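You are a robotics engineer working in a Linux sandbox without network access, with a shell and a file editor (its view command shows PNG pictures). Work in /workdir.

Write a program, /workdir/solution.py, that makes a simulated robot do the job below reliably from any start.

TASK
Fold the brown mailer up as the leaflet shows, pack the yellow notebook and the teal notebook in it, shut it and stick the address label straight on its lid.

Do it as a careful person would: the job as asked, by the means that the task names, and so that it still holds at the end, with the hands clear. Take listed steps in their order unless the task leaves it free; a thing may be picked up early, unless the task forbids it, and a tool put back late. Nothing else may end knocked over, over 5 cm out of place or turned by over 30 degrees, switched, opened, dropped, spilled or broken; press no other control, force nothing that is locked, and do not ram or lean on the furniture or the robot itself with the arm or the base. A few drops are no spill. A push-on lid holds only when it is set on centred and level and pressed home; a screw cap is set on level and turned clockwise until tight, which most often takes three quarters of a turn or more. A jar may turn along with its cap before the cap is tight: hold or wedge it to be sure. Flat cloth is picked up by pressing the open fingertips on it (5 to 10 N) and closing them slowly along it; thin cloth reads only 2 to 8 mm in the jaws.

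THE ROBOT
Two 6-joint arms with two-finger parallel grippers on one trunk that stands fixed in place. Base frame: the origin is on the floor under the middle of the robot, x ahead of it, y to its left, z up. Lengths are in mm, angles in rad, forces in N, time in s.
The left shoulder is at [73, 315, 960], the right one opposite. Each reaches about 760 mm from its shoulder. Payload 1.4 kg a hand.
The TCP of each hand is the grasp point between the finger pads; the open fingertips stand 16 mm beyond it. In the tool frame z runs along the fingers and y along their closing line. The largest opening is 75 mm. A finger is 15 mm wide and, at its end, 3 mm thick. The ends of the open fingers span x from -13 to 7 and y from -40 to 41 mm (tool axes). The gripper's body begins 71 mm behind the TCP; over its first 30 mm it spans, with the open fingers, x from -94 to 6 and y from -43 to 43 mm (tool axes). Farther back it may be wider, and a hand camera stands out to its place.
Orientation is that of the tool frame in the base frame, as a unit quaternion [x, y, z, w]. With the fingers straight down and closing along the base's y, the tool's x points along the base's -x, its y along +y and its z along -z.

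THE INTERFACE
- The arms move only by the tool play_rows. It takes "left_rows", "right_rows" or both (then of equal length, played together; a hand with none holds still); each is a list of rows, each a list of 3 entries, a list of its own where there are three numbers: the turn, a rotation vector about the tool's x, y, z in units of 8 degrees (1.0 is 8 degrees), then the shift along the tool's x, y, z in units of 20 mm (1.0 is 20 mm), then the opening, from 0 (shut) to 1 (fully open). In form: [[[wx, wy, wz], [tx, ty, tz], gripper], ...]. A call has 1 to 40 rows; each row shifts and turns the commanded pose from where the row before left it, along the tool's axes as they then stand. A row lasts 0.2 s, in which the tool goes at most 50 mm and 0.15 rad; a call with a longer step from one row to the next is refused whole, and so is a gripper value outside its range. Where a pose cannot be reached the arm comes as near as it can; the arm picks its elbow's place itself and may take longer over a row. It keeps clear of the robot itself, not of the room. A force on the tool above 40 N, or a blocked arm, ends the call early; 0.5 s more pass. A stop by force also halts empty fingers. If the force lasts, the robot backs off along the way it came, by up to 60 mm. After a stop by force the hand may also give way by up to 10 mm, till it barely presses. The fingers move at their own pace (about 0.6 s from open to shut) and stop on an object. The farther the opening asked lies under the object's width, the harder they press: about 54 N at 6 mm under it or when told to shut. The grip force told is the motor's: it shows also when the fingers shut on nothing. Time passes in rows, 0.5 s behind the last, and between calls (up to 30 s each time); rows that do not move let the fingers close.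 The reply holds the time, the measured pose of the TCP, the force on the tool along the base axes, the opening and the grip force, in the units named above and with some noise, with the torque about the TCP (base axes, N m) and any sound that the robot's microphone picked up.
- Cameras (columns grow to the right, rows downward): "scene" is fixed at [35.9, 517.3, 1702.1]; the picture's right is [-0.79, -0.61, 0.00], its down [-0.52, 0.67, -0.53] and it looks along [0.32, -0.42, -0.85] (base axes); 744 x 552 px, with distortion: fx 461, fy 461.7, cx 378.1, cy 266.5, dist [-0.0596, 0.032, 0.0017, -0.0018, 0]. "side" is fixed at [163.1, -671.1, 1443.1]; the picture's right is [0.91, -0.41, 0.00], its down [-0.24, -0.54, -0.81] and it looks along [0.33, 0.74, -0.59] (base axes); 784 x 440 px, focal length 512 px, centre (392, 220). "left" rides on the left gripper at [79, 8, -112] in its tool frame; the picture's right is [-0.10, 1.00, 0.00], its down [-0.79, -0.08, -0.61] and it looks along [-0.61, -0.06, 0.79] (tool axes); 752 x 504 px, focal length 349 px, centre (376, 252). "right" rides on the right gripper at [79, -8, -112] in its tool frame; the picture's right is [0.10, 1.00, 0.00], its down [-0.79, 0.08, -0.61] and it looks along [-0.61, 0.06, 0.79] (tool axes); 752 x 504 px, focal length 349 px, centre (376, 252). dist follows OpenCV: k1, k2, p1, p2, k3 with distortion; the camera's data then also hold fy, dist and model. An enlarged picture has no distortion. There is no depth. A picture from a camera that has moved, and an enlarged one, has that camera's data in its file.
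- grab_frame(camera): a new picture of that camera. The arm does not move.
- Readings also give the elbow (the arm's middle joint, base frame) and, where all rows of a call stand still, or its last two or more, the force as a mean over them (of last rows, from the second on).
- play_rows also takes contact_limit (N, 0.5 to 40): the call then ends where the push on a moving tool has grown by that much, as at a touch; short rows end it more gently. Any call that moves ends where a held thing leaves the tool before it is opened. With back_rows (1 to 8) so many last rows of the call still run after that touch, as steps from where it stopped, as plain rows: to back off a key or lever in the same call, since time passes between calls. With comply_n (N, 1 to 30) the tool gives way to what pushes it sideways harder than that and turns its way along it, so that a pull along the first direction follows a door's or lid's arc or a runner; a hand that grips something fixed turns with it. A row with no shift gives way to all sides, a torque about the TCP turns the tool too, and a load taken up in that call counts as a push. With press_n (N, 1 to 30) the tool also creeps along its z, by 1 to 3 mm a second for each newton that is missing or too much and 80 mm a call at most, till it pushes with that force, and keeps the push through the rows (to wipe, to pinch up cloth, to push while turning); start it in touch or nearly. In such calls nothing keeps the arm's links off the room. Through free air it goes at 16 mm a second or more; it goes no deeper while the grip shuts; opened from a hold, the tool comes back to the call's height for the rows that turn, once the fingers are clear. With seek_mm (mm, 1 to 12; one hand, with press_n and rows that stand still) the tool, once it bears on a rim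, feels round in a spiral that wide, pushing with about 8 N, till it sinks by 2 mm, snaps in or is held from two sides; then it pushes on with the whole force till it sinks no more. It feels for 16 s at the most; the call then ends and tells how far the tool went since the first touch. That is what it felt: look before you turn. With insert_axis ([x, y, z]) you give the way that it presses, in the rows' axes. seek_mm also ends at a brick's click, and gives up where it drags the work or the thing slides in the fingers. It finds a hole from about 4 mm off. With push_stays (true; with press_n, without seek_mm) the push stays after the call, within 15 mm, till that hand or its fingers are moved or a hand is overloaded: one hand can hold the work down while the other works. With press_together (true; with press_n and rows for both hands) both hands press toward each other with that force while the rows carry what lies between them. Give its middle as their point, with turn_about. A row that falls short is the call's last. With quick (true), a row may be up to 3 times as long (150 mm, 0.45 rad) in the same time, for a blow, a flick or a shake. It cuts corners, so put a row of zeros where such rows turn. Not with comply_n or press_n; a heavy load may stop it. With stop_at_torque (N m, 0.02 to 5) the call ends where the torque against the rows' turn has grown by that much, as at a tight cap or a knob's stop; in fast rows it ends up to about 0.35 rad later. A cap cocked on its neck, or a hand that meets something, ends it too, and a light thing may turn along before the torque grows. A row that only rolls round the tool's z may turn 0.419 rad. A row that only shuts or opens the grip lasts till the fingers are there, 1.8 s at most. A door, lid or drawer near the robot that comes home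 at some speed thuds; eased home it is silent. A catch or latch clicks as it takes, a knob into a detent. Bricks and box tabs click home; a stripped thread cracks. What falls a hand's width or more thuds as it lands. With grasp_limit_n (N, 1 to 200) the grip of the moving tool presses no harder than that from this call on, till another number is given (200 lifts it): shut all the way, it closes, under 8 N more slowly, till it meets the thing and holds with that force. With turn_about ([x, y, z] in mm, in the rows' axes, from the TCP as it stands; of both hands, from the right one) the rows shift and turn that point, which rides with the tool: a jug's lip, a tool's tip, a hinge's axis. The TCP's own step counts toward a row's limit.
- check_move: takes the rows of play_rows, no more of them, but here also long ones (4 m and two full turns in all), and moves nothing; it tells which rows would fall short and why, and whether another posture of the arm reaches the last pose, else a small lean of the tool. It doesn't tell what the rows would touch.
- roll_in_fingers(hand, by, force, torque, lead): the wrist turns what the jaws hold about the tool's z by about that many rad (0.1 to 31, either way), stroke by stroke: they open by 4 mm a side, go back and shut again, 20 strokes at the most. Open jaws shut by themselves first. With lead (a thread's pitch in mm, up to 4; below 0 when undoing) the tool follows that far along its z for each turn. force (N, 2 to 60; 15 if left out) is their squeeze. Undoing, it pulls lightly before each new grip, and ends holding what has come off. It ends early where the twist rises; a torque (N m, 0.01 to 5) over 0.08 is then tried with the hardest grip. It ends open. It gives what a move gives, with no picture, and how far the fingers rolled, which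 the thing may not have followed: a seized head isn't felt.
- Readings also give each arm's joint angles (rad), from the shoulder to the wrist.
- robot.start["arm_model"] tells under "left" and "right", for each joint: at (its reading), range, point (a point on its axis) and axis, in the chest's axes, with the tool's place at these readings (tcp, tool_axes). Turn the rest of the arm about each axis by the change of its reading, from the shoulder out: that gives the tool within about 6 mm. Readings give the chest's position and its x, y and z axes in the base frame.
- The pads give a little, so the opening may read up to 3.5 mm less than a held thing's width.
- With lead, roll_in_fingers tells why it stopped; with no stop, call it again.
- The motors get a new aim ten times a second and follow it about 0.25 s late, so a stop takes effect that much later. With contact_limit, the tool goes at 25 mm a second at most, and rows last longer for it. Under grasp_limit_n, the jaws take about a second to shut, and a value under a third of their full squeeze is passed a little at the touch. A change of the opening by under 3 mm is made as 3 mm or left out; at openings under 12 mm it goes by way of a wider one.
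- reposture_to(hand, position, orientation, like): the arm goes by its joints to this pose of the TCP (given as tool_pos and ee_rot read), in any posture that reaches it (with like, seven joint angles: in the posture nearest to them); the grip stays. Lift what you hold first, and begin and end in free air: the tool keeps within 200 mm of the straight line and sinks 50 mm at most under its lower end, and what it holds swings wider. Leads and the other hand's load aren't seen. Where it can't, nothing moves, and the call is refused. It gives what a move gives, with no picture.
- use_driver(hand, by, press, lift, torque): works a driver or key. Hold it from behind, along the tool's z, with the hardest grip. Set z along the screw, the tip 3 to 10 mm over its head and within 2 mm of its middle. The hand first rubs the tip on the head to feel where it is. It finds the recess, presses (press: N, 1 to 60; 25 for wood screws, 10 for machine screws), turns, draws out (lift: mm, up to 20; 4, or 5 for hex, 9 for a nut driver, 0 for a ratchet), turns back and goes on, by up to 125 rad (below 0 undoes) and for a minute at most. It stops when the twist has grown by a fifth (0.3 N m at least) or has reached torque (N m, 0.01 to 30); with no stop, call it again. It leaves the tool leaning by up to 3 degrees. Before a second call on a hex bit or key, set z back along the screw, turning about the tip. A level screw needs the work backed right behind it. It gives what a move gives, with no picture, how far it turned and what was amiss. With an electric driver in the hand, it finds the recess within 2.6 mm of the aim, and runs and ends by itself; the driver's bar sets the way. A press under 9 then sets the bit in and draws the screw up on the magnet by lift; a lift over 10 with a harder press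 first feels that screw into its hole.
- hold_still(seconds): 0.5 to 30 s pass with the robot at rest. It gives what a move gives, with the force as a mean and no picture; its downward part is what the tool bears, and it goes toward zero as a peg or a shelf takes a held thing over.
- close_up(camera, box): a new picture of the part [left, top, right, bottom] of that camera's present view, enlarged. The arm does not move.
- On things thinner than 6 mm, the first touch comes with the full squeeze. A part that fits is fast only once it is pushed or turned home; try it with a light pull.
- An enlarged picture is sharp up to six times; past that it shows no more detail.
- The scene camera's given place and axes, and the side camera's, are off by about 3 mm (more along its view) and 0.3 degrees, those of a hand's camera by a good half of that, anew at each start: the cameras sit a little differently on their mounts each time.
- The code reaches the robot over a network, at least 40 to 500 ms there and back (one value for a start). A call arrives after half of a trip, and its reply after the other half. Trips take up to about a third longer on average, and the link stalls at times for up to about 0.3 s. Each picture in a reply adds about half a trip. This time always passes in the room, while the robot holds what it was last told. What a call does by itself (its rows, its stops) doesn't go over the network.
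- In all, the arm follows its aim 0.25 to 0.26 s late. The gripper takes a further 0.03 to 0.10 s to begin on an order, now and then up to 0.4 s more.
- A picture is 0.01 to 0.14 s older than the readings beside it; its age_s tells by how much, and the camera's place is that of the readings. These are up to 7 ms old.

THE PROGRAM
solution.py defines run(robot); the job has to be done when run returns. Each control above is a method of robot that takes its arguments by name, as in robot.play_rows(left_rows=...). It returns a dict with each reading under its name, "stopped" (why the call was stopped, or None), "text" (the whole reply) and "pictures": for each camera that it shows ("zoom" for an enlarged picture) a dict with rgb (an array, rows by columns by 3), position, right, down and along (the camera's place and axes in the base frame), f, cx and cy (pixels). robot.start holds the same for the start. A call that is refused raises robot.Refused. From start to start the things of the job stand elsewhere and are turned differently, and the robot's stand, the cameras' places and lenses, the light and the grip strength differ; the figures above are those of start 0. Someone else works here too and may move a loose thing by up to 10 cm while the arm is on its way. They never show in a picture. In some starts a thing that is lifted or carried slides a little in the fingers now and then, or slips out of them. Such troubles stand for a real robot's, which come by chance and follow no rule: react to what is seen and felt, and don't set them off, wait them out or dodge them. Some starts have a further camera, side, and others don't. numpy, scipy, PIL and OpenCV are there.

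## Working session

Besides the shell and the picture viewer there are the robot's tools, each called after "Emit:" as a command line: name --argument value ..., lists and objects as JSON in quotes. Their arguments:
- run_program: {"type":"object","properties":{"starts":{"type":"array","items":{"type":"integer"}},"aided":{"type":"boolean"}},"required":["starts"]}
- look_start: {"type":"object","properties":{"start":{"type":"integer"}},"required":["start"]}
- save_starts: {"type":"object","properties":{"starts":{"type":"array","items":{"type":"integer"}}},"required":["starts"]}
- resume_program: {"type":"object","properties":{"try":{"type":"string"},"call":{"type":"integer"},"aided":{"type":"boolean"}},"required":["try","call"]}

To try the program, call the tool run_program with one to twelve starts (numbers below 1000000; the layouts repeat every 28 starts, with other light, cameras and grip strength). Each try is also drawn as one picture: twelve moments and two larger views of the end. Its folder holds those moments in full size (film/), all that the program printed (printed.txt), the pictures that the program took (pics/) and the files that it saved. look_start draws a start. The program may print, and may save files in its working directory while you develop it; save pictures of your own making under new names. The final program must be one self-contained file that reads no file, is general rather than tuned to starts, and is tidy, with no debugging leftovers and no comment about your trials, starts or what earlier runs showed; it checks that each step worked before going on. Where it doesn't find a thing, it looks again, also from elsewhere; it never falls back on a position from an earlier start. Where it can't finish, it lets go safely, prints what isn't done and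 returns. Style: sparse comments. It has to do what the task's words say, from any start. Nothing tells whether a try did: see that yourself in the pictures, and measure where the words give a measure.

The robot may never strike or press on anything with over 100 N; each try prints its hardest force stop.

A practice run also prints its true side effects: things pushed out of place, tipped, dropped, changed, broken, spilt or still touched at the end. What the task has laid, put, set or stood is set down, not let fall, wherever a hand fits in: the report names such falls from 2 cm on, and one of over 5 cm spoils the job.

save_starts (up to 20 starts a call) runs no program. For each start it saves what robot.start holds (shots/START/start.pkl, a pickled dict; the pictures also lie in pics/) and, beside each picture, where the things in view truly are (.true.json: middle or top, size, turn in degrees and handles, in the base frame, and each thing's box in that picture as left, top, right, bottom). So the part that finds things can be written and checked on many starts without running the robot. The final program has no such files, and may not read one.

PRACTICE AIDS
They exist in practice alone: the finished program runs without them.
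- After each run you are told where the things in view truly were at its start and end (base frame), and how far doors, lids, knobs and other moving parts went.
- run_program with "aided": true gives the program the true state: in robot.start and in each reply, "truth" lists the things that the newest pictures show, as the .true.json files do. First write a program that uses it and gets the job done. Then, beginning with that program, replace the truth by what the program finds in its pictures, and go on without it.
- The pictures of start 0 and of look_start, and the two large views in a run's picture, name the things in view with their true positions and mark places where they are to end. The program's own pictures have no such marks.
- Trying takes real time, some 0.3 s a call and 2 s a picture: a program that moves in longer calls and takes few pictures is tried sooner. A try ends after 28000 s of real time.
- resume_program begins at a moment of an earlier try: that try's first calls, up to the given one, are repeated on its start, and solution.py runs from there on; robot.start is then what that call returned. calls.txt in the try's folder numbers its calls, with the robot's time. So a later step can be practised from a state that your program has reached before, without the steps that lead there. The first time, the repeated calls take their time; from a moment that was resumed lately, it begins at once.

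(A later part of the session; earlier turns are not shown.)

```bash
cd /workdir && cat core.py model.py arm.py
```

```text
import numpy as np
import cv2
from scipy.spatial import ConvexHull
from scipy.spatial.transform import Rotation as Rot

np.set_printoptions(precision=1, suppress=True, linewidth=200)
HANDS = ('left', 'right')
X, Y, Z = np.eye(3)
TIP = np.array([0, 0, 16.])


def unit(v):
    v = np.asarray(v, float)
    return v / np.linalg.norm(v)


def rot(v):
    return cv2.Rodrigues(np.asarray(v, float))[0]


def rotvec(R):
    return Rot.from_matrix(R).as_rotvec()


def pose(R=None, p=None):
    T = np.eye(4)
    if R is not None:
        T[:3, :3] = R
    if p is not None:
        T[:3, 3] = p
    return T


def inv(T):
    return pose(T[:3, :3].T, -T[:3, :3].T @ T[:3, 3])


def apply(T, P):
    return np.asarray(P, float) @ T[:3, :3].T + T[:3, 3]


def hinge(point, axis, angle):
    R = rot(np.asarray(axis, float) * angle)
    return pose(R, point - R @ point)


def aim(z, x):
    """Tool orientation with the fingers along z and the camera side toward x."""
    z = unit(z)
    x = unit(x - np.dot(x, z) * z)
    return np.column_stack([x, np.cross(z, x), z])


def blend(A, B, s):
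    return pose(A[:3, :3] @ rot(s * rotvec(A[:3, :3].T @ B[:3, :3])), A[:3, 3] + s * (B[:3, 3] - A[:3, 3]))


def wrap(a):
    return (a + np.pi) % (2 * np.pi) - np.pi


class Chain:
    """Kinematics of one arm; joint vectors have six entries."""
    REST = np.array([0, 0, np.pi / 2, np.pi / 2, np.pi / 2, 0])
    LO = np.array([-2.583, -1.536, 0.035, -1.536, 0.035, -2.059])
    HI = np.array([3.019, 2.059, 3.054, 1.536, 3.107, 2.059])

    def __init__(self, hand):
        s = self.s = 1 if hand == 'left' else -1
        self.base = np.array([60., 300 * s, 960])
        self.points = self.base + np.array([[0, 0, 0], [20, 0, 0], [20, 0, 264], [265, 0, 324], [265, 0, 250], [265, 0, 250.]])
        self.axes = np.array([-s * Z, Y, Y, Y, s * X, s * Z])
        self.tool = pose(np.diag([-1., 1, -1]), self.base + [221, 0, 83.7])

    def links(self, q):
        T, out = np.eye(4), []
        for p, a, d in zip(self.points, self.axes, q - self.REST):
            T = T @ hinge(p, a, d)
            out.append(T)
        return out

    def fk(self, q):
        return self.links(q)[-1] @ self.tool

    def ik(self, T):
        x, z = T[:3, 0], T[:3, 2]
        w = T[:3, 3] - 166.3 * z - 44 * x - self.base
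        az = np.arctan2(w[1], w[0])
        e, n = np.array([np.cos(az), np.sin(az), 0]), np.array([-np.sin(az), np.cos(az), 0])
        pitch = np.arctan2(-z @ e, -z[2])
        side = np.arcsin(np.clip(z @ n, -1, 1))
        r, h = w @ e + 74 * np.sin(pitch) - 20, w[2] + 74 * np.cos(pitch)
        a, b, d = 264., np.hypot(245, 60), np.hypot(r, h)
        bend = np.arccos(np.clip((d * d - a * a - b * b) / (2 * a * b), -1, 1))
        q2 = np.arctan2(r, h) - np.arctan2(b * np.sin(bend), a + b * np.cos(bend))
        q3 = bend + np.arctan2(60, 245)
        q = np.array([-self.s * az, q2, q3, wrap(pitch + np.pi - q2 - q3), np.pi / 2 + self.s * side, 0])
        R = self.fk(q)[:3, :3]
        q[5] = -self.s * np.arctan2(x @ R[:, 1], x @ R[:, 0])
        return q, d - (a + b)

    def margin(self, T):
        """Least distance to a joint's end in rad; negative where the pose is out of reach."""
        q, over = self.ik(T)
        return min(np.min(q - self.LO), np.min(self.HI - q), -over / 100)


def _mirror(pts):
    return [(-x, y) for x, y in pts[::-1]]


def _panels():
    """name: (parent, a point of the crease, its axis, outline), in the flat blank's frame; z = 0 is mid card."""
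    arc = [(82.5 - 22 + 22 * np.cos(a), 253 + 22 * np.sin(a)) for a in np.linspace(0, np.pi / 2, 5)]
    notch = [(11 * np.cos(a), -110.5 + 11 * np.sin(a)) for a in np.linspace(np.pi, 0, 7)]
    P = {'floor': (None, None, None, [(-98.2, -62.5), (98.2, -62.5), (98.2, 62.5), (-98.2, 62.5)]),
         'front': ('floor', (0, -62.5), -X, [(-95, -110.5)] + notch + [(95, -110.5), (95, -62.5), (-95, -62.5)]),
         'back': ('floor', (0, 62.5), X, [(-95, 62.5), (95, 62.5), (95, 110.5), (-95, 110.5)]),
         'lid': ('back', (0, 110.5), X, [(-87.3, 110.5), (87.3, 110.5), (87.3, 232), (-87.3, 232)]),
         'tuck': ('lid', (0, 232), X, [(-82.5, 232), (82.5, 232)] + arc + _mirror(arc))}
    ear = [(95, 65.7), (149.5, 65.7), (153.5, 69.7), (153.5, 93), (128.5, 106.5), (95, 109)]
    side = {'fear': ('front', 95, [(x, -y) for x, y in ear[::-1]]),
            'bear': ('back', 95, ear),
            'outer': ('floor', 98.2, [(98.2, -64), (146.2, -64), (146.2, 64), (98.2, 64)]),
            'top': ('outer', 146.2, [(146.2, -60), (153, -60), (153, 60), (146.2, 60)]),
            'inner': ('top', 153, [(153, -59.7), (199.2, -57), (199.2, 57), (153, 59.7)]),
            'wing': ('lid', 87.3, [(87.3, 113), (94, 114.5), (101, 119.5), (110, 131), (119, 146.5), (126.4, 165),
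                                   (126.4, 212), (87.3, 225.5)])}
    for s, tag in ((1, 'R'), (-1, 'L')):
        for name, (parent, x, pts) in side.items():
            P[name + tag] = (parent + tag if parent in side else parent, (s * x, 0), -s * Y, pts if s > 0 else _mirror(pts))
    return {k: (a, b and np.array([*b, 0.]), c, np.array([(x, y, 0.) for x, y in d])) for k, (a, b, c, d) in P.items()}


PANELS = _panels()


def panel_poses(B, angles):
    out = {}
    for name, (parent, point, axis, _) in PANELS.items():
        out[name] = B if parent is None else out[parent] @ hinge(point, axis, np.radians(angles.get(name, 0)))
    return out


class Arm(Chain):
    """An arm with a model of how its true pose differs from its readings."""
    MASS = np.array([0, 1.47, 0.98, 0.47, 0.4, 0.65])
    CENTRES = np.array([[0, 0, 0], [20, 0, 132], [142, 0, 318], [285, 0, 270], [265, 0, 240], [262, 0, 175.]])
    FLEX = np.radians([0, 0.07, 0.08, 0.38, 0.9, 0])
    PLAY = np.radians([0.135, 0.02, 0, 0, 0, 0.035])
    STIFF = np.array([80, 80, 80, 10, 10, 10.])
    DRAG = np.radians([0.17, 0.35, 0.25, 0.15, 0.2, 0.22])
    tip, strength = TIP, 0.826  #DEV
    SIGMA = np.r_[np.radians([1.2, 1, 1, 2.5, 2.5, 2.5, 1.2, 1.2, 0.01]), 6, 6, 4, np.radians([0.15] * 3), 2, 2, 2]

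    def __init__(self, hand, reading):
        super().__init__(hand)
        self.hand = hand
        self.errors = np.zeros(18)
        self.way = np.zeros(6)
        self.q, self.strength = None, 1.0
        self.update(reading)
        self.cmd, self.grip, self.push, self.lead = self.read.copy(), 1.0, np.zeros(3), np.zeros(6)
        self.goal, self.load, self.tip = None, [], TIP
        s = self.s
        self.mount = pose(aim([-0.6087, -0.0609 * s, 0.7911], [-0.0995 * s, 0.995, 0]), [79.1, 7.9 * s, -112.5])

    def update(self, reading):
        h = self.hand
        q = np.delete(reading[h + '_joint angles'], 2)
        self.read = self.fk(q)
        self.width, self.force = reading[h + '_gripper_width'], np.array(reading[h + '_wrist_force'])
        if self.width < 1 and reading[h + '_grasp_force'] > 30:
            self.strength = reading[h + '_grasp_force'] / 54
        if self.q is not None:
            self.way = np.clip(self.way + (q - self.q) / 0.003, -1, 1)
        self.q = q

    def sag(self, q):
        links = np.array(self.links(q))
        R, t = links[:, :3, :3], links[:, :3, 3]
        at = np.einsum('nij,nj->ni', R, self.points) + t
        centres = np.einsum('nij,nj->ni', R, self.base + self.CENTRES) + t
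        mass = np.cumsum(self.MASS[::-1])[::-1]
        moment = np.cumsum((centres * self.MASS[:, None])[::-1], 0)[::-1] - mass[:, None] * at
        return self.FLEX * 9.81e-3 * (np.cross(moment, -Z) * np.einsum('nij,nj->ni', R, self.axes)).sum(1)

    def stand(self, errors):
        return nudge(pose(None, self.base), errors[6:12]) @ pose(None, -self.base)

    def loaded(self):
        return self.q + self.sag(self.q) - self.PLAY * self.way

    def true(self, q=None, errors=None):
        """The tool's true pose for loaded joint angles (the present ones if none are given)."""
        e = self.errors if errors is None else errors
        return self.stand(e) @ self.fk((self.loaded() if q is None else q) + e[:6])

    def bent(self):
        """The tool's true pose while it bears on something."""
        return self.true(self.loaded() - self.FLEX * self.STIFF * (self.ik(self.cmd)[0] - self.q - self.DRAG * self.way))

    def camera(self, q=None, errors=None):
        return nudge(self.true(q, errors) @ self.mount, (self.errors if errors is None else errors)[12:])

    def joints_for(self, T):
        q = self.ik(inv(self.stand(self.errors)) @ T)[0] - self.errors[:6]
        return q - self.sag(q)

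    def command(self, q, push, lead):
        """The pose to command so that the joints come to q while the fingertips push with a force."""
        q = q + self.DRAG * lead
        if push.any():
            links = self.links(q)
            tip = apply(links[-1] @ self.tool, self.tip)
            torque = [np.cross(T[:3, :3] @ a, tip - apply(T, p)) @ push / 1000 for T, a, p in zip(links, self.axes, self.points)]
            q = q + (1 / self.STIFF + self.FLEX) * torque
        return self.fk(q)

    def slack(self, T):
        T = inv(self.stand(self.errors)) @ T
        q, over = self.ik(T)
        q = q - self.errors[:6]
        return min(np.min(q - self.LO), np.min(self.HI - q), q[2] - 0.55, -over / 100 + 0.5)


class Rig:
    """Moves both arms along paths of true poses."""

    def __init__(self, robot):
        self.robot, self.reply = robot, robot.start
        self.arms = {h: Arm(h, robot.start) for h in HANDS}

    def __getitem__(self, hand):
        return self.arms[hand]

    def send(self, aims, **options):
        """aims: per hand, one (commanded pose, opening) for each row."""
        n = len(next(iter(aims.values())))
        for i in range(0, n, 40):
            rows = {}
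            for h, seq in aims.items():
                arm, rows[h + '_rows'] = self[h], []
                for T, g in seq[i:i + 40]:
                    D = inv(arm.cmd) @ T
                    rows[h + '_rows'].append([(rotvec(D[:3, :3]) / np.radians(8)).tolist(), (D[:3, 3] / 20).tolist(), float(g)])
                    arm.cmd, arm.grip = T, g
            self.take(self.robot.play_rows(**rows, **options))
            if self.reply['stopped']:
                for arm in self.arms.values():
                    arm.cmd, arm.goal, arm.push = arm.read.copy(), None, np.zeros(3)
                return False
        return True

    def take(self, reply):
        self.reply = reply
        for arm in self.arms.values():
            arm.update(reply)

    def drive(self, plans, rest=0, **options):
        """plans: per hand, one (joint angles, opening, push) for each row."""
        aims = {}
        for h, plan in plans.items():
            arm, aims[h] = self[h], []
            before = arm.q
            for q, opening, push in plan:
                arm.lead = np.clip(arm.lead + (q - before) / 0.003, -1, 1)
                aims[h].append((arm.command(q, push, arm.lead), opening))
                before, arm.push = q, push
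            aims[h] += aims[h][-1:] * rest
        return self.send(aims, **options)

    def follow(self, paths, step=12.0, turn=0.1, rest=0, **options):
        """paths: per hand, equally many stations (true pose[, opening[, push]]); the way between them is straight."""
        now = {h: (self[h].true() if self[h].goal is None else self[h].goal, self[h].grip, self[h].push) for h in paths}
        plans = {h: [] for h in paths}
        for stations in zip(*paths.values()):
            goal = {}
            for h, s in zip(paths, stations):
                s = (s if isinstance(s, tuple) else (s,)) + (None, None)
                goal[h] = tuple(old if new is None else np.asarray(new, float) for old, new in zip(now[h], s))
            n = 1
            for h in paths:
                D = inv(now[h][0]) @ goal[h][0]
                n = max(n, np.linalg.norm(D[:3, 3]) / step, np.linalg.norm(rotvec(D[:3, :3])) / turn,
                        np.linalg.norm((goal[h][2] - now[h][2]) / [1.4, 1.4, 3.5]))
            n = int(np.ceil(n - 1e-3))
            for h in paths:
                (A, ga, fa), (B, gb, fb) = now[h], goal[h]
                plans[h] += [(self[h].joints_for(blend(A, B, s)), ga + (gb - ga) * s, fa + (fb - fa) * s) for s in np.arange(1, n + 1) / n]
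            now = goal
        for h in paths:
            self[h].goal = now[h][0]
        return self.drive(plans, rest, **options)

    def go(self, hand, *stations, **options):
        return self.follow({hand: stations}, **options)

    def swing(self, goals, rest=0):
        """Through free air by the joints; goals: per hand, (true pose, opening)."""
        ends = {h: (self[h].ik(self[h].cmd)[0], self[h].joints_for(T)) for h, (T, _) in goals.items()}
        n = 1
        for h, (a, b) in ends.items():
            self[h].goal = goals[h][0]
            way = [self[h].fk(a + (b - a) * s) for s in np.linspace(0, 1, 9)]
            for A, B in zip(way, way[1:]):
                D = inv(A) @ B
                n = max(n, int(np.ceil(8 * max(np.linalg.norm(D[:3, 3]) / 34, np.linalg.norm(rotvec(D[:3, :3])) / 0.125))))
        return self.drive({h: [(a + (b - a) * k / n, goals[h][1], np.zeros(3)) for k in range(1, n + 1)] for h, (a, b) in ends.items()}, rest)

    def jaws(self, hand, opening, **options):
        return self.send({hand: [(self[hand].cmd, opening)]}, **options)

    def wait(self, seconds):
        self.take(self.robot.hold_still(seconds=seconds))
```

```bash
cd /workdir && cat job.py
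```

```text
def at(R, p, tip=TIP):
    """The tool pose with orientation R that has a point of the tool at p."""
    return pose(R, np.asarray(p, float) - R @ np.asarray(tip, float))


def up(height):
    return pose(None, height * Z)


def tool(toward, lean, camera):
    """Fingers leaning from straight down toward a bearing, the camera at another bearing (degrees)."""
    a, t, c = np.radians([toward, lean, camera])
    return rot(t * np.array([np.sin(a), -np.cos(a), 0])) @ aim(-Z, [np.cos(c), np.sin(c), 0])


def standing(R, p, opening=0.0, tip=TIP):
    """Like at, with the lowest point of the fingers at the height of p."""
    T = at(R, p, tip)
    return up(p[2] - lowest([(f, T @ pose(None, [0, s * 37.5 * opening, 0])) for s in (1, -1) for f in FINGERS[s]])) @ T


def station(frame, T, opening=0.0, push=0 * Z):
    """A tool pose and its push, given in a frame that may be a mirror image."""
    return frame @ T @ np.diag([1, np.sign(np.linalg.det(frame)), 1, 1]), opening, frame[:3, :3] @ push


FRONT, BACK, SIDE = pose(rot(Z * np.pi), -62.5 * Y), pose(None, 62.5 * Y), pose(rot(-Z * np.pi / 2), 98.2 * X)


def radial(angle):
    """Along a flap folded by an angle about the x axis, and square to it in the way it folds."""
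    c, s = np.cos(np.radians(angle)), np.sin(np.radians(angle))
    return np.array([0, c, s]), np.array([0, -s, c])


def bearing(angle, inward, forward):
    along, square = radial(angle)
    return forward * square - inward * along


def pusher(angle, length, depth, lean, camera=0, x=0.0, slant=0.0, width=0.0):
    """The leading finger behind such a flap, reaching in under its edge by depth."""
    along, square = radial(angle)
    gape = np.radians(max(0, 83 - lean - angle))
    p = x * X + (length - depth * np.cos(gape)) * along - (1.5 + depth * np.sin(gape)) * square
    R = rot(-X * np.radians(lean)) @ tool(180, slant, camera)
    T = at(R, p, [0, -(2.5 + width / 2) * np.sign(R[1, 1]), 16])
    return up(max(0, -1.5 - lowest([(FINGERS[s][0], T) for s in (1, -1)]))) @ T


def against(name, P, T):
    """T moved square to a panel at P until the shut fingers touch its outer face."""
    points = apply(inv(P) @ T, np.vstack([TIP] + [f.points for s in (1, -1) for f in FINGERS[s][:2]]))
    near = CARD[name].distance(points * [1, 1, 0]) < 0
    return pose(None, P[:3, 2] * (-1.5 - points[near | (np.arange(len(points)) == 0), 2].max())) @ T


class Job:
    side = 1  #DEV
    def __init__(self, robot):
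        self.rig = Mover(robot)
        self.eyes = Eyes(self.rig)
        self.side = 1
        self.B, self.angles = None, dict.fromkeys(list(PANELS)[1:], 0.0)

    def update(self):
        self.rig.things['mailer'] = card_solids(self.B, self.angles)

    def calibrate(self):
        self.B, views = self.eyes.calibrate()
        self.update()

    def look(self):
        self.fake_look()

    def put(self, hand, T, opening, force, height=30):
        self.rig.travel(hand, up(height) @ T, opening)
        self.rig.go(hand, (up(4) @ T, opening, 0 * Z), (T, opening, -force * Z), step=10)

    def lift(self, *hands, height=35):
        now = {h: self.rig[h].true() for h in hands}
        self.rig.follow({h: [(T, None, 0 * Z), up(height) @ T] for h, T in now.items()}, step=15)

    def drag(self, way, force):
        """Slides the mailer along as much of a way (poses of its floor) as one stroke allows."""
        rig, options = self.rig, []
        for hand in HANDS:
            for x, y, camera in np.ndindex(3, 6, 12):
                T = standing(tool(0, 0, 30 * camera), [50 * x - 50, 40 * y - 30, 1.5], 1.0)
                slack = []
                for B in way:
                    slack.append(min(rig[hand].slack(B @ T), ((B @ T)[0, 3] - self.rim - 45) / 100))
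                    if slack[-1] < 0.1:
                        break
                n = int(np.sum(np.array(slack) >= 0.1))
                if n > 1:
                    options.append((n + min(*slack[:n], 0.4) - np.hypot(50 * x - 50, 40 * y - 80) / 400, n, hand, T))
        for _, n, hand, T in sorted(options, key=lambda o: -o[0]):
            around = rig.around(hand, ['mailer'])
            if all(rig.room(hand, rig[hand].joints_for(up(1) @ B @ T), 1, around) > 3 for B in way[:n]):
                break
        else:
            raise Stuck('no hand reaches the mailer')
        self.put(hand, way[0] @ T, 1, force)
        stations = []
        for A, B in zip(way, way[1:n]):
            move = (B @ T - A @ T)[:3, 3]
            turn = 37 * abs(wrap(yaw_of(B) - yaw_of(A)))
            stations.append((B @ T, 1, force * (0.45 * move / np.hypot(np.linalg.norm(move), turn) - Z)))
        rig.go(hand, *stations, step=16, turn=0.12, rest=1)
        self.note('dragged', hand)  #DEV
        self.lift(hand)
        self.B = way[n - 1]
        self.update()
        return hand

    def move_to(self, x, y, yaw, force=10):
        self.rim = 270
        goal = flat_pose(x, y, np.radians(yaw))
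        self.rig.park(self.drag([blend(self.B, goal, s) for s in np.linspace(0, 1, 8)], force))
        self.look()

    def frame(self, side):
        return self.B @ np.diag([side, 1., 1, 1])

    def hold(self, hand, frame, mates, best, spread, push):
        """Presses shut fingers on the card, clear of the other arm's coming postures."""
        way = lambda x, y, *turn: station(frame, standing(tool(*turn), [x, y, 1.5]), 0, push)
        found = way(*self.rig.choose(hand, lambda *x: [(way(*x), *mate) for mate in mates], best, spread))
        self.put(hand, found[0], 0, -push[2])
        self.rig.go(hand, found)

    def sweep(self, hand, frame, way, angle, end, force, most, step=16):
        """Pushes a flap round its crease; way(angle, force) is the station there. Returns the angle and force reached."""
        arm = self.rig[hand]
        for _ in range(int((end - angle) / step) + 5):
            target = min(angle + step, end)
            if not self.rig.go(hand, way(target, force), step=8):
                break
            goal, tip = (apply(inv(frame) @ T, arm.tip) for T in (arm.goal, arm.bent()))
            lag = np.degrees(wrap(np.arctan2(goal[2], goal[1]) - np.arctan2(tip[2], tip[1])))
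            self.note(f'sweep {target:.0f} lag {lag:.0f} rho {np.hypot(*tip[1:]):.0f}/{np.hypot(*goal[1:]):.0f} R {force:.1f}')  #DEV
            angle, force = target - lag, np.clip(force + 0.002 * lag * np.hypot(*goal[1:]), 0, most)
            if target == end and lag < 3:
                break
        return angle, force

    def edge(self, frame, panel, point):
        """Angle and distance of a point of a panel, seen from the crease of a frame."""
        p = apply(inv(frame) @ panel_poses(self.B, self.angles)[panel], point)
        return np.degrees(np.arctan2(p[2], p[1])), np.hypot(*p[1:])

    def card(self, *skip, **angles):
        """The card to keep clear of; the upright lid may be pushed back a little."""
        return card_solids(self.B, {**self.angles, 'back': min(self.angles['back'], 78), **angles}, skip)

    def prier(self, frame, length, x, tilt=8.0, slant=0.0):
        """Stations at which the pad of an open finger bears on the cut edge of a flap."""
        def way(angle, force=0, inward=0, away=0 * Z):
            along, square = radial(angle)
            T = at(rot(-X * np.radians(tilt)) @ tool(180, slant, 0), x * X + length * along - 1.5 * square + away, TIP - 37.5 * Y)
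            return station(frame, T, 1, bearing(angle, inward, force))
        return way

    def pry(self, hand, way, tops, force):
        """Lifts a flat flap by friction: a little, so that the pad can get below its edge, then far enough to leave a set."""
        rig = self.rig
        rig.travel(hand, way(0, 0, 0, [0, 8, 25])[0], 1)
        for top in tops:
            rig.go(hand, way(0, 0, 0, [0, 8, 4]), way(0, -5, 0, [0, 8, 0]), step=7, rest=1)
            rig.go(hand, way(0, -4, 3, [0, 8, 0]), *[way(0, -4, 7.5)] * 2, way(0, -4, 6.5), way(0, 0, 6.5), step=5, rest=1)
            arc = np.linspace(0, top, int(top / 6) + 1)[1:]
            rig.go(hand, *[way(angle, force * min(1, angle / 15), np.interp(angle, [16, 28], [6.5, 3.5])) for angle in arc], step=10, rest=8)
            self.note('pried', hand)  #DEV
            rig.go(hand, way(0.4 * top, 0, 2), way(0.4 * top), way(0.4 * top, 0, 0, [0, 12, 0]), step=14)
            self.note('let go')  #DEV
        rig.go(hand, way(0.4 * top, 0, 0, [0, 12, 30]), step=14)

    def pry_front(self):
        """One finger stands on the floor while the other squeezes the wall's edge and tips it up."""
        rig, frame = self.rig, self.frame(self.side)
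        way = lambda x, tilt, width=60, force=22, inward=0: station(frame, at(tool(-90, tilt, 0), [x, 0.5 * width - 77, 1.5], TIP - width / 2 * Y), width / 75, inward * Y - force * Z)
        hand, (x, top) = rig.either(lambda x, top: [(way(x, tilt), []) for tilt in (0, top)], [55, 28], [25, 4])
        rig.travel(hand, up(25) @ way(x, -3, 75)[0], 1)
        for _ in range(4):
            rig[hand].tip = TIP - 22 * self.side * Y
            rig.go(hand, (up(4) @ way(x, -3, 75)[0], 1, 0 * Z), way(x, -3, 75, 22, 4), step=10)
            rig.jaws(hand, 0.7, grasp_limit_n=19)
            self.note(f"shut {rig.reply[hand + '_grasp_force']}", hand)  #DEV
            rig[hand].tip = TIP - 45 * self.side * Y
            T, _, push = way(x, top, 66, 21, 4)
            rig.go(hand, (T, 0.7, push), turn=0.065)
            self.note(f"pried {rig.reply[hand + '_grasp_force']}", hand)  #DEV
            rig.go(hand, way(x, top, 75, 0), up(18) @ way(x, top, 75)[0], up(18) @ way(x, -3, 75)[0], grasp_limit_n=200)
            self.look()
            frame = self.frame(self.side)
            if self.angles['front'] > 14:
                break
        rig[hand].tip = TIP
        self.lift(hand)

    def fold_back(self):
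        rig, hand, frame = self.rig, HANDS[self.side > 0], self.frame(self.side) @ BACK
        length, first = 212.5, 10

        def way(angle, force, inward=0, away=0 * Z):
            T = pusher(angle, length, np.interp(angle, [60, 85, 105, 130], [first, 40, 75, 174]), np.interp(angle, [0, 30, 90], [10, 20, 35]), 0, 20)
            return station(frame, pose(None, away) @ T, 0, bearing(angle, inward, force))

        mates = [(rig.bodies(hand, way(angle, force)), self.card('floor', back=min(angle, 143))) for angle, force in ((155, 10), (110, 2))]
        rig.travel(hand, way(0, 0, 0, [0, 10, 110])[0], 1)
        self.hold(other(hand), self.frame(self.side), mates, [20, -30, 110, 42, 20], [30, 5, 25, 8, 30], np.array([0, 2, -21]))
        for _ in range(4):
            rig[hand].tip = TIP - 37.5 * self.side * Y
            self.pry(hand, self.prier(frame, 212.5, 20), (10, 36), 1.3)
            rig[hand].tip = TIP
            self.look()
            frame = self.frame(self.side) @ BACK
            start, length = self.edge(frame, 'tuck', [0, 275, 0])
            if start > 3:
                break
        else:
            raise Stuck('the lid does not come up')
        first = np.clip(length * np.sin(np.radians(start)) - 3, 4, 18)
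        rig.go(hand, way(start, 0, 0, [0, 18, 30]), way(start, 0, 0, [0, 18, 0]), way(start, 0), step=10)
        self.note('under', hand, other(hand))  #DEV
        self.sweep(hand, frame, way, start, 105, 1.3, 2.4, step=20)
        rig.go(hand, *[way(angle, force, 0.7 * force) for angle, force in ((110, 1.9), (117, 2.6), (124, 3.8), (130, 5.5))], step=10, rest=1)
        self.note('slid', hand, other(hand))  #DEV
        self.sweep(hand, frame, way, 130, 155, 6, 12, step=12)
        rig.wait(10)
        self.note('over', hand, other(hand))  #DEV
        rig.go(hand, way(130, 3), *[way(angle, 0) for angle in (118, 105, 90)], way(90, 0, 0, [0, 30, 60]), step=16)
        self.lift(other(hand), height=60)
        self.look()

    def fold_front(self):
        rig, hand, frame = self.rig, HANDS[self.side < 0], self.frame(self.side) @ FRONT
        start = self.angles['front']
        assert start > 8  #DEV
        depth = np.clip(48 * np.sin(np.radians(start)) - 3, 4, 12)

        def way(angle, force, inward=None, away=0 * Z):
            T = pusher(angle, 48, np.interp(angle, [60, 90], [depth, 10]), np.interp(angle, [20, 140], [18, 30]), 180, 40, -10)
            return station(frame, pose(None, away) @ T, 0, bearing(angle, np.interp(angle, [25, 60], [5, 0]) if inward is None else inward, force))

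        rig.travel(hand, way(start, 0, 0, [0, 40, 70])[0], 0)
        mates = [(rig.bodies(hand, way(angle, 7)), self.card('floor', 'outerL', 'outerR', front=angle)) for angle in (150, 20, 50, 90, 130)]
        self.hold(other(hand), self.frame(self.side), mates, [60, 15, 200, 15, 0], [30, 20, 90, 20, 80], np.array([0, -4.5, -24]))
        rig.travel(hand, way(start, 0, 0, [0, 12, 20])[0], 0)
        rig.go(hand, way(start, 0, 0, [0, 12, 0]), way(start, 0), step=5)
        self.note('touch', hand, other(hand))  #DEV
        self.sweep(hand, frame, way, start, 155, 5, 12)
        rig.wait(8)
        self.note('over', hand, other(hand))  #DEV
        rig.go(hand, way(130, 3), way(105, 0), way(82, 0), way(82, 0, 0, [0, 15, 40]), step=15)
        self.lift(other(hand), height=60)
        self.look()

    def carry(self, way):
        """Takes the mailer by its front wall and slides it along as much of a way as one stroke allows."""
        rig, angle = self.rig, self.angles['front']
        grip = lambda x, slant, camera, lean: FRONT @ at(rot(X * np.radians(angle - 90 + lean)) @ tool(0, slant, 180 * (camera > 0)), x * X + 24 * radial(angle + lean)[0])
        for n in range(len(way), 1, -1):
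            moments = [(way[n - 1], 38), (way[0], 38)] + [(B, 0) for B in way[:n]]
            make = lambda *x: [((up(rise) @ B @ grip(*x), 0.3, 0 * Z), card_solids(B, self.angles, ['front'])) for B, rise in moments]
            try:
                hand, found = rig.either(make, [0, 0, 0, 12], [55, 25, 50, 10])
                break
            except Stuck:
                if n == 2:
                    raise
        T = grip(*found)
        above = up(38) @ T
        rig.travel(hand, self.B @ above, 0.5)
        rig.go(hand, self.B @ T)
        rig.jaws(hand, 0, grasp_limit_n=20)
        self.note('gripped', hand)  #DEV
        rig.go(hand, *[B @ T for B in way[1:n]], step=18, rest=2)
        self.B = way[n - 1]
        self.update()
        rig.jaws(hand, 0.5, grasp_limit_n=200)
        rig.go(hand, self.B @ above)
        rig.park(hand)
        self.look()
        return n == len(way)

    def turn(self, x, y, yaw):
        goal = flat_pose(x, y, np.radians(yaw))
        while not self.carry([blend(self.B, goal, s) for s in np.linspace(0, 1, 5)]):
            pass

    def seen_from(self, side):
        """The angles of the mailer, mirrored if side is -1."""
        swap = str.maketrans('LR', 'RL') if side < 0 else {}
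        return {name.translate(swap): angle for name, angle in self.angles.items()}

    def ear_way(self, side, name, toward, lean, camera, turn):
        frame, angles, sign = self.frame(side), self.seen_from(side), 1 if name == 'bear' else -1

        def way(angle, force=0, rise=0):
            P = panel_poses(np.eye(4), {**angles, name + 'R': angle})[name + 'R']
            T = at(tool(toward, lean, camera - sign * turn * angle), apply(P, [135, 86 * sign, -1.5]))
            return station(frame, up(rise) @ against(name + 'R', P, T), 0, force * P[:3, 2])
        return way

    def flap_way(self, side, first):
        frame = self.frame(side) @ SIDE

        def way(angle, force, inward=0, away=0 * Z):
            width = np.interp(angle, [50, 90], [0, 52])
            lean, slant = np.interp(angle, [10, 40, 90, 160], [14, 20, 20, 0]), np.interp(angle, [20, 80], [5, 21])
            T = pusher(angle, 101, np.interp(angle, [50, 90], [first, 15]), lean, 0, 0, slant, width)
            return station(frame, pose(None, away) @ T, width / 75, bearing(angle, inward, force))
        return way

    def roll_way(self, side, angle, force, outward=0):
        T = pusher(angle, 53, np.interp(angle, [90, 180], [13, 16]), np.interp(angle, [90, 160], [20, 0]), 0, 0, 21, 52)
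        return station(self.frame(side) @ SIDE @ up(48), T, 52 / 75, bearing(angle, outward, force))

    def wipe_way(self, side, angle, force):
        c, s = np.cos(np.radians(angle)), np.sin(np.radians(angle))
        inner, outer = -6.8 - 30 * c, np.interp(angle, [0, 15, 35], [15, 15, 3])
        return station(self.frame(side) @ SIDE, at(tool(180, 21, 0), [0, (inner + outer) / 2, 50 - 32 * s]), (outer - inner) / 75, -force * c * Z - c * Y)

    def fold_ears(self, side):
        rig, hand, tag = self.rig, HANDS[side > 0], 'LR'[side > 0]
        holder = [-45, -10, 20, 22, 270]
        mate = rig.bodies(other(hand), station(self.frame(side), standing(tool(*holder[2:]), [*holder[:2], 1.5]), 0, -20 * Z))
        behind = {name: self.angles[name + tag] - 20 for name in ('bear', 'fear')}
        ears, mates = {}, [rig.bodies(hand, s) for s in (self.roll_way(side, 185, 5), self.wipe_way(side, 70, 5), self.roll_way(side, 120, 5))]
        for name in ('bear', 'fear'):
            make = lambda *x: [(self.ear_way(side, name, *x)(angle, 1.5), mate, self.card(name + tag, 'floor')) for angle in (148, behind[name], 40, 100)]
            found = rig.choose(hand, make, [140, 20, 250, 0.2], [60, 15, 70, 0.4])
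            ears[name] = self.ear_way(side, name, *found)
            mates += [rig.bodies(hand, ears[name](angle, 1.5)) for angle in (148, 90)]
        rig.park(hand)
        self.hold(other(hand), self.frame(side), [(m, self.card('floor')) for m in mates], holder, [25, 20, 60, 12, 60], np.array([2, 0, -21]))
        for name, ear in ears.items():
            rig.travel(hand, ear(behind[name], 0, 45)[0], 0)
            rig.go(hand, ear(behind[name]), *[ear(angle, 1.1) for angle in np.linspace(behind[name] + 20, 145, 10)], step=9, rest=1)
            rig.wait(5)
            self.note('ear', hand)  #DEV
            rig.go(hand, ear(125, 0.5), ear(100, 0), ear(100, 0, 55), step=15)
            self.angles[name + tag] = 85
            self.update()
        self.look()

    def raise_side(self, side):
        rig, hand = self.rig, HANDS[side > 0]
        for _ in range(4):
            frame = self.frame(side) @ SIDE
            rig[hand].tip = TIP - 37.5 * side * Y
            self.pry(hand, self.prier(frame, 101, 8), (14, 38), 1.7)
            rig[hand].tip = TIP
            self.look()
            start, _ = self.edge(frame, 'inner' + 'LR'[side > 0], [199.2 * side, 0, 0])
            if start > 5:
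                break
        else:
            raise Stuck('a side flap does not come up')
        way = self.flap_way(side, np.clip(101 * np.sin(np.radians(start)) - 3, 4, 15))
        rig.go(hand, way(start, 0, 0, [0, 15, 30]), way(start, 0, 0, [0, 15, 0]), way(start, 0), step=10)
        self.note('under', hand, other(hand))  #DEV
        self.sweep(hand, frame, way, start, 90, 1.8, 4, step=20)
        self.snap((60 * side, 0, 40), 130)  #DEV

    def roll_side(self, side):
        rig, hand = self.rig, HANDS[side > 0]
        for angle, force, outward in ((90, 2, 0), (120, 2.7, 0), (150, 3, 0), (170, 3, -0.5), (180, 3, -1)):
            rig.go(hand, self.roll_way(side, angle, force, outward), step=7)
            self.note(f'roll {angle}', hand)  #DEV
        self.snap((60 * side, 0, 40), 130)  #DEV
        for angle in (0, 15, 35, 55, 70):
            rig.go(hand, self.wipe_way(side, angle, 4), step=6, rest=1)
            self.note(f'wipe {angle}', hand)  #DEV
        self.snap((60 * side, 0, 40), 130)  #DEV
        rig.jaws(hand, 0, grasp_limit_n=25)
        self.note('shut', hand)  #DEV
        rig.jaws(hand, 0.6, grasp_limit_n=200)
        self.lift(hand, height=70)
        self.lift(other(hand), height=70)
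        self.look()
```

```bash
cd /workdir && cat solid.py plan.py
```

```text
class Solid:
    """A convex body: its faces, and points along its edges."""

    def __init__(self, corners, step=9.0):
        corners = np.asarray(corners, float)
        hull = ConvexHull(corners)
        self.corners = corners[hull.vertices]
        self.faces = np.unique(np.round(hull.equations, 4), axis=0)
        points = [self.corners]
        for i, (tri, near) in enumerate(zip(hull.simplices, hull.neighbors)):
            for k, j in enumerate(near):
                if j > i and hull.equations[i, :3] @ hull.equations[j, :3] < 0.999:
                    a, b = corners[np.delete(tri, k)]
                    points.append(np.linspace(a, b, int(np.linalg.norm(b - a) / step) + 2)[1:-1])
        self.points = np.vstack(points)
        self.centre = (corners.min(0) + corners.max(0)) / 2
        self.radius = np.linalg.norm(corners - self.centre, axis=1).max()

    def distance(self, P):
        return (P @ self.faces[:, :3].T + self.faces[:, 3]).max(-1)


def block(xs, ys, zs, step=14.0):
    return Solid([(x, y, z) for x in xs for y in ys for z in zs], step)


def drum(a, b, r):
    a, b = np.array(a, float), np.array(b, float)
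    u = unit(np.cross(b - a, [0.3, 0.5, 0.8]))
    v = np.cross(unit(b - a), u)
    return Solid([p + r * (u * np.cos(t) + v * np.sin(t)) for p in (a, b) for t in np.arange(10) * np.pi / 5], 25)


def _finger(s):
    cuts = [(16, -6, 3.0), (-12, -31, 6.5), (-45, -64, 20.5), (-56, -93, 23.5), (-70, -93, 23.5)]
    return [Solid([(x, s * y, z) for z, x0, t in pair for x in (x0, 6.5) for y in (0, t)], 5 + 3 * i)
            for i, pair in enumerate(zip(cuts, cuts[1:]))]


FINGERS = {s: _finger(s) for s in (1, -1)}
PALM = [block((-94, 6.5), (-43, 43), (-92, -64)), drum((-44, 0, -92), (-44, 0, -200), 31), block((-94, -70), (-15, 15), (-111, -92))]
CAMERA = {s: [block((70, 101), (8 * s - 13, 8 * s + 13), (-139, -106)), block((-16, 72), (8 * s - 6, 8 * s + 6), (-131, -119))] for s in (1, -1)}
WRIST = [drum((280, 0, 250), (358, 0, 250), 36), drum((265, -38, 324), (265, 38, 324), 36), block((265, 345), (-32, 32), (260, 345), 25)]
FOREARM = block((10, 250), (-32, 32), (285, 358), 25)
UPPER_ARM = [block((-15, 55), (-35, 35), (0, 264), 40), drum((20, -64, 264), (20, 64, 264), 58), drum((20, -55, 0), (20, 55, 0), 60)]


def hand_solids(arm, T, opening, q=None, whole=False):
    """The hand at true pose T, with its wrist and forearm, as (solid, pose) pairs."""
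    parts = [(f, T @ pose(None, [0, s * 37.5 * opening, 0])) for s in (1, -1) for f in FINGERS[s]]
    parts += [(p, T) for p in PALM + CAMERA[arm.s]]
    links = arm.links(arm.ik(T)[0] if q is None else q)
    at = pose(None, arm.base)
    parts += [(w, links[3] @ at) for w in WRIST] + [(FOREARM, links[2] @ at)]
    return parts + [(u, links[1] @ at) for u in UPPER_ARM if whole]


def gap(first, second, far=40.0):
    """About the least distance between two sets of (solid, pose); far if it is more than that."""
    if not first or not second:
        return far
    ca, cb = (np.array([T[:3, :3] @ s.centre + T[:3, 3] for s, T in parts]) for parts in (first, second))
    apart = np.linalg.norm(ca[:, None] - cb, axis=2) - np.add.outer([s.radius for s, _ in first], [s.radius for s, _ in second])
    for k in np.argsort(apart, axis=None):
        i, j = divmod(k, len(second))
        if apart[i, j] >= far:
            break
        (a, A), (b, B) = first[i], second[j]
        D = inv(B) @ A
        far = min(far, b.distance(apply(D, a.points)).min(), a.distance(apply(inv(D), b.points)).min())
    return far


def lowest(parts):
    return min((s.corners @ T[2, :3]).min() + T[2, 3] for s, T in parts)


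CARD = {k: Solid([p + d * Z for p in v[3] for d in (-1.5, 1.5)], 6) for k, v in PANELS.items()}


def card_solids(B, angles, skip=()):
    return [(CARD[k], T) for k, T in panel_poses(B, angles).items() if k not in skip]


STAND = [(block((-100, 160), (-420, 420), (833, 893), 30), np.eye(4))]


TABLE = 760.0
RANDOM = np.random.default_rng(1)


class Stuck(Exception):
    pass


def other(hand):
    return HANDS[hand == 'left']


def optimise(score, lo, hi, tries=120, enough=np.inf):
    """Random search for the best score within bounds."""
    lo, hi = np.array(lo, float), np.array(hi, float)
    best = (score((lo + hi) / 2), (lo + hi) / 2)
    for k in range(2 * tries):
        if best[0] >= enough:
            break
        if k < tries:
            x = lo + (hi - lo) * RANDOM.random(len(lo))
        else:
            x = np.clip(best[1] + (hi - lo) * RANDOM.normal(size=len(lo)) * 0.15 * (2.1 - k / tries), lo, hi)
        best = max(best, (score(x), x), key=lambda pair: pair[0])
    return best


class Mover(Rig):
    """A rig that knows what stands around it and finds free ways."""

    def __init__(self, robot):
        super().__init__(robot)
        self.things = {'stand': STAND}

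    def body(self, hand, q=None, opening=None):
        arm = self[hand]
        q = arm.q if q is None else q
        q = q + arm.sag(q)
        T = arm.true(q)
        return hand_solids(arm, T, arm.grip if opening is None else opening, q + arm.errors[:6], True) + [(s, T @ P) for s, P in arm.load]

    def around(self, hand, skip=()):
        return [part for name, parts in self.things.items() if name not in skip for part in parts] + self.body(other(hand))

    def room(self, hand, q, opening, around, far=30.0):
        parts = self.body(hand, q, opening)
        moving = parts[:17] + parts[20:]
        return min(gap(moving, around, far), gap(parts[:13], parts[17:20], far), lowest(moving) - TABLE)

    def way_to(self, hand, T, opening, margin=14.0):
        """Joint angles along a free way from here to T, or None."""
        arm, around = self[hand], self.around(hand)
        ends = [arm.q, arm.joints_for(T)]
        near = [min(margin, self.room(hand, q, opening, around) - 1) for q in ends]
        reach = np.array([450, 400, 300, 200, 180, 100])

        def free(a, b):
            n = int(np.abs(b - a) @ reach / 22) + 1
            for k in sorted(range(1, n + 1), key=lambda k: -(k & -k)):
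                q = a + (b - a) * k / n
                need = min([margin] + [m + np.abs(q - e) @ reach / 12 for m, e in zip(near, ends)])
                if self.room(hand, q, opening, around, margin) < need:
                    return False
            return True

        if free(*ends):
            return ends
        trees = [[[q]] for q in ends]
        for k in range(700):
            mine, theirs = trees[k % 2], trees[1 - k % 2]
            way = mine[RANDOM.integers(len(mine))]
            lift = pose(None, (RANDOM.normal(size=3) * 0.5 + Z) * RANDOM.uniform(20, 150))
            q = arm.ik(lift @ arm.fk(way[-1]))[0] + RANDOM.normal(size=6) * RANDOM.choice([0, 20, 60]) / reach
            q = np.clip(q + (ends[1 - k % 2] - q) * RANDOM.random(6) * (k % 3 == 2), arm.LO + 0.1, arm.HI - 0.1)
            if q[2] < 0.45 or abs(arm.fk(q)[1, 3]) > 500 or not free(way[-1], q):
                continue
            mine.append(way + [q])
            for rest in sorted(theirs, key=lambda w: np.abs(w[-1] - q) @ reach)[:3]:
                if free(q, rest[-1]):
                    way = (mine[-1] + rest[::-1])[::-1 if k % 2 else 1]
                    for i in range(len(way) - 2, 0, -1):
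                        if free(way[i - 1], way[i + 1]):
                            del way[i]
                    return way

    def travel(self, hand, T, opening=None, rest=1, pace=1.0):
        arm = self[hand]
        opening = arm.grip if opening is None else opening
        way = self.way_to(hand, T, max(opening, arm.grip)) or self.way_to(hand, T, opening, 6.0)
        if way is None:
            raise Stuck(f'the {hand} hand finds no free way')
        plan = []
        for a, b in zip(way, way[1:]):
            poses = [arm.fk(a + (b - a) * s) for s in np.linspace(0, 1, 9)]
            steps = [inv(A) @ B for A, B in zip(poses, poses[1:])]
            n = int(8 / pace * max(max(np.linalg.norm(D[:3, 3]) / 34, np.linalg.norm(rotvec(D[:3, :3])) / 0.12) for D in steps)) + 1
            plan += [(a + (b - a) * min(k / n, 1), opening, np.zeros(3)) for k in range(1, n + 2)]
        arm.goal = T
        return self.drive({hand: plan}, max(rest - 1, 0))

    def bodies(self, hand, station=None):
        """The arm as it truly stands at a station (or now), and as it is commanded there."""
        arm = self[hand]
        if station is None:
            return self.body(hand), hand_solids(arm, arm.cmd, arm.grip, whole=True)
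        T, opening, push = station
        q = arm.joints_for(T)
        return self.body(hand, q, opening), hand_solids(arm, arm.command(q, push, 0), opening, whole=True)

    def clearance(self, hand, station, mate, card, far=20.0):
        """The least of the room around the hand and its reach to spare (both about in mm)."""
        far = min(far, 100 * self[hand].slack(station[0]))
        if far < 0:
            return far - 30
        real, told = self.bodies(hand, station)
        things = [part for name, parts in self.things.items() if name != 'mailer' for part in parts]
        for first, second in ((real[:17] + real[20:], things + mate[0]), (told[:19], mate[1][:19]), (told[:17], STAND), (told[:13], told[17:20])):
            far = min(far, gap(first, second, max(far, 1)))
        far = min(far, 5 + 2 * gap(real[:17], card, max(far / 2 - 2.5, 1)))
        twist = np.linalg.norm(rotvec(real[8][1][:3, :3].T @ told[8][1][:3, :3]))
        return min(far, lowest(real[8:17]) - TABLE + 5, 200 * (0.42 - twist))

    def fit(self, hand, make, best, spread):
        """make(*numbers) gives (station, the other arm, card to keep clear of) for moments of a move. Finds numbers near the best that leave room."""
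        best, spread, top = np.array(best, float), np.array(spread, float), [-np.inf]

        def score(x):
            cost, room = 3 * np.linalg.norm((x - best) / np.maximum(spread, 1e-9)), 20
            for moment in make(*x):
                room = min(room, self.clearance(hand, *moment, max(room, 1)))
                if room - cost < top[0]:
                    break
            top[0] = max(top[0], room - cost)
            return room - cost

        mark, x = optimise(score, best - spread, best + spread, enough=17.5)
        room = min(self.clearance(hand, *moment) for moment in make(*x))
        print('fit', hand, x, round(room, 1))  #DEV
        return mark if room > 5 else -np.inf, x

    def choose(self, hand, make, best, spread):
        mark, x = self.fit(hand, make, best, spread)
        if mark == -np.inf:
            raise Stuck(f'there is no room for the {hand} hand')
        return x

    def either(self, make, best, spread, hands=HANDS):
        """Like choose, for a move of one hand alone; make gives (station, card). Parks the other hand and returns the better one too."""
        found = {}
        for h in hands:
            mate = self.bodies(other(h), (self.home(other(h)), 1, 0 * Z))
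            found[h] = self.fit(h, lambda *x: [(s, mate, card) for s, card in make(*x)], best, spread)
            if found[h][0] >= 17.5:
                break
        hand = max(found, key=lambda h: found[h][0])
        if found[hand][0] == -np.inf:
            raise Stuck('there is no room for a hand')
        self.park(other(hand))
        return hand, found[hand][1]

    def home(self, hand):
        return pose(aim([0.3, 0, -1], -X), [290, 370 * self[hand].s, 1010])

    def park(self, hand):
        if np.abs(self[hand].true() - self.home(hand)).max() > 15:
            self.travel(hand, self.home(hand))
```

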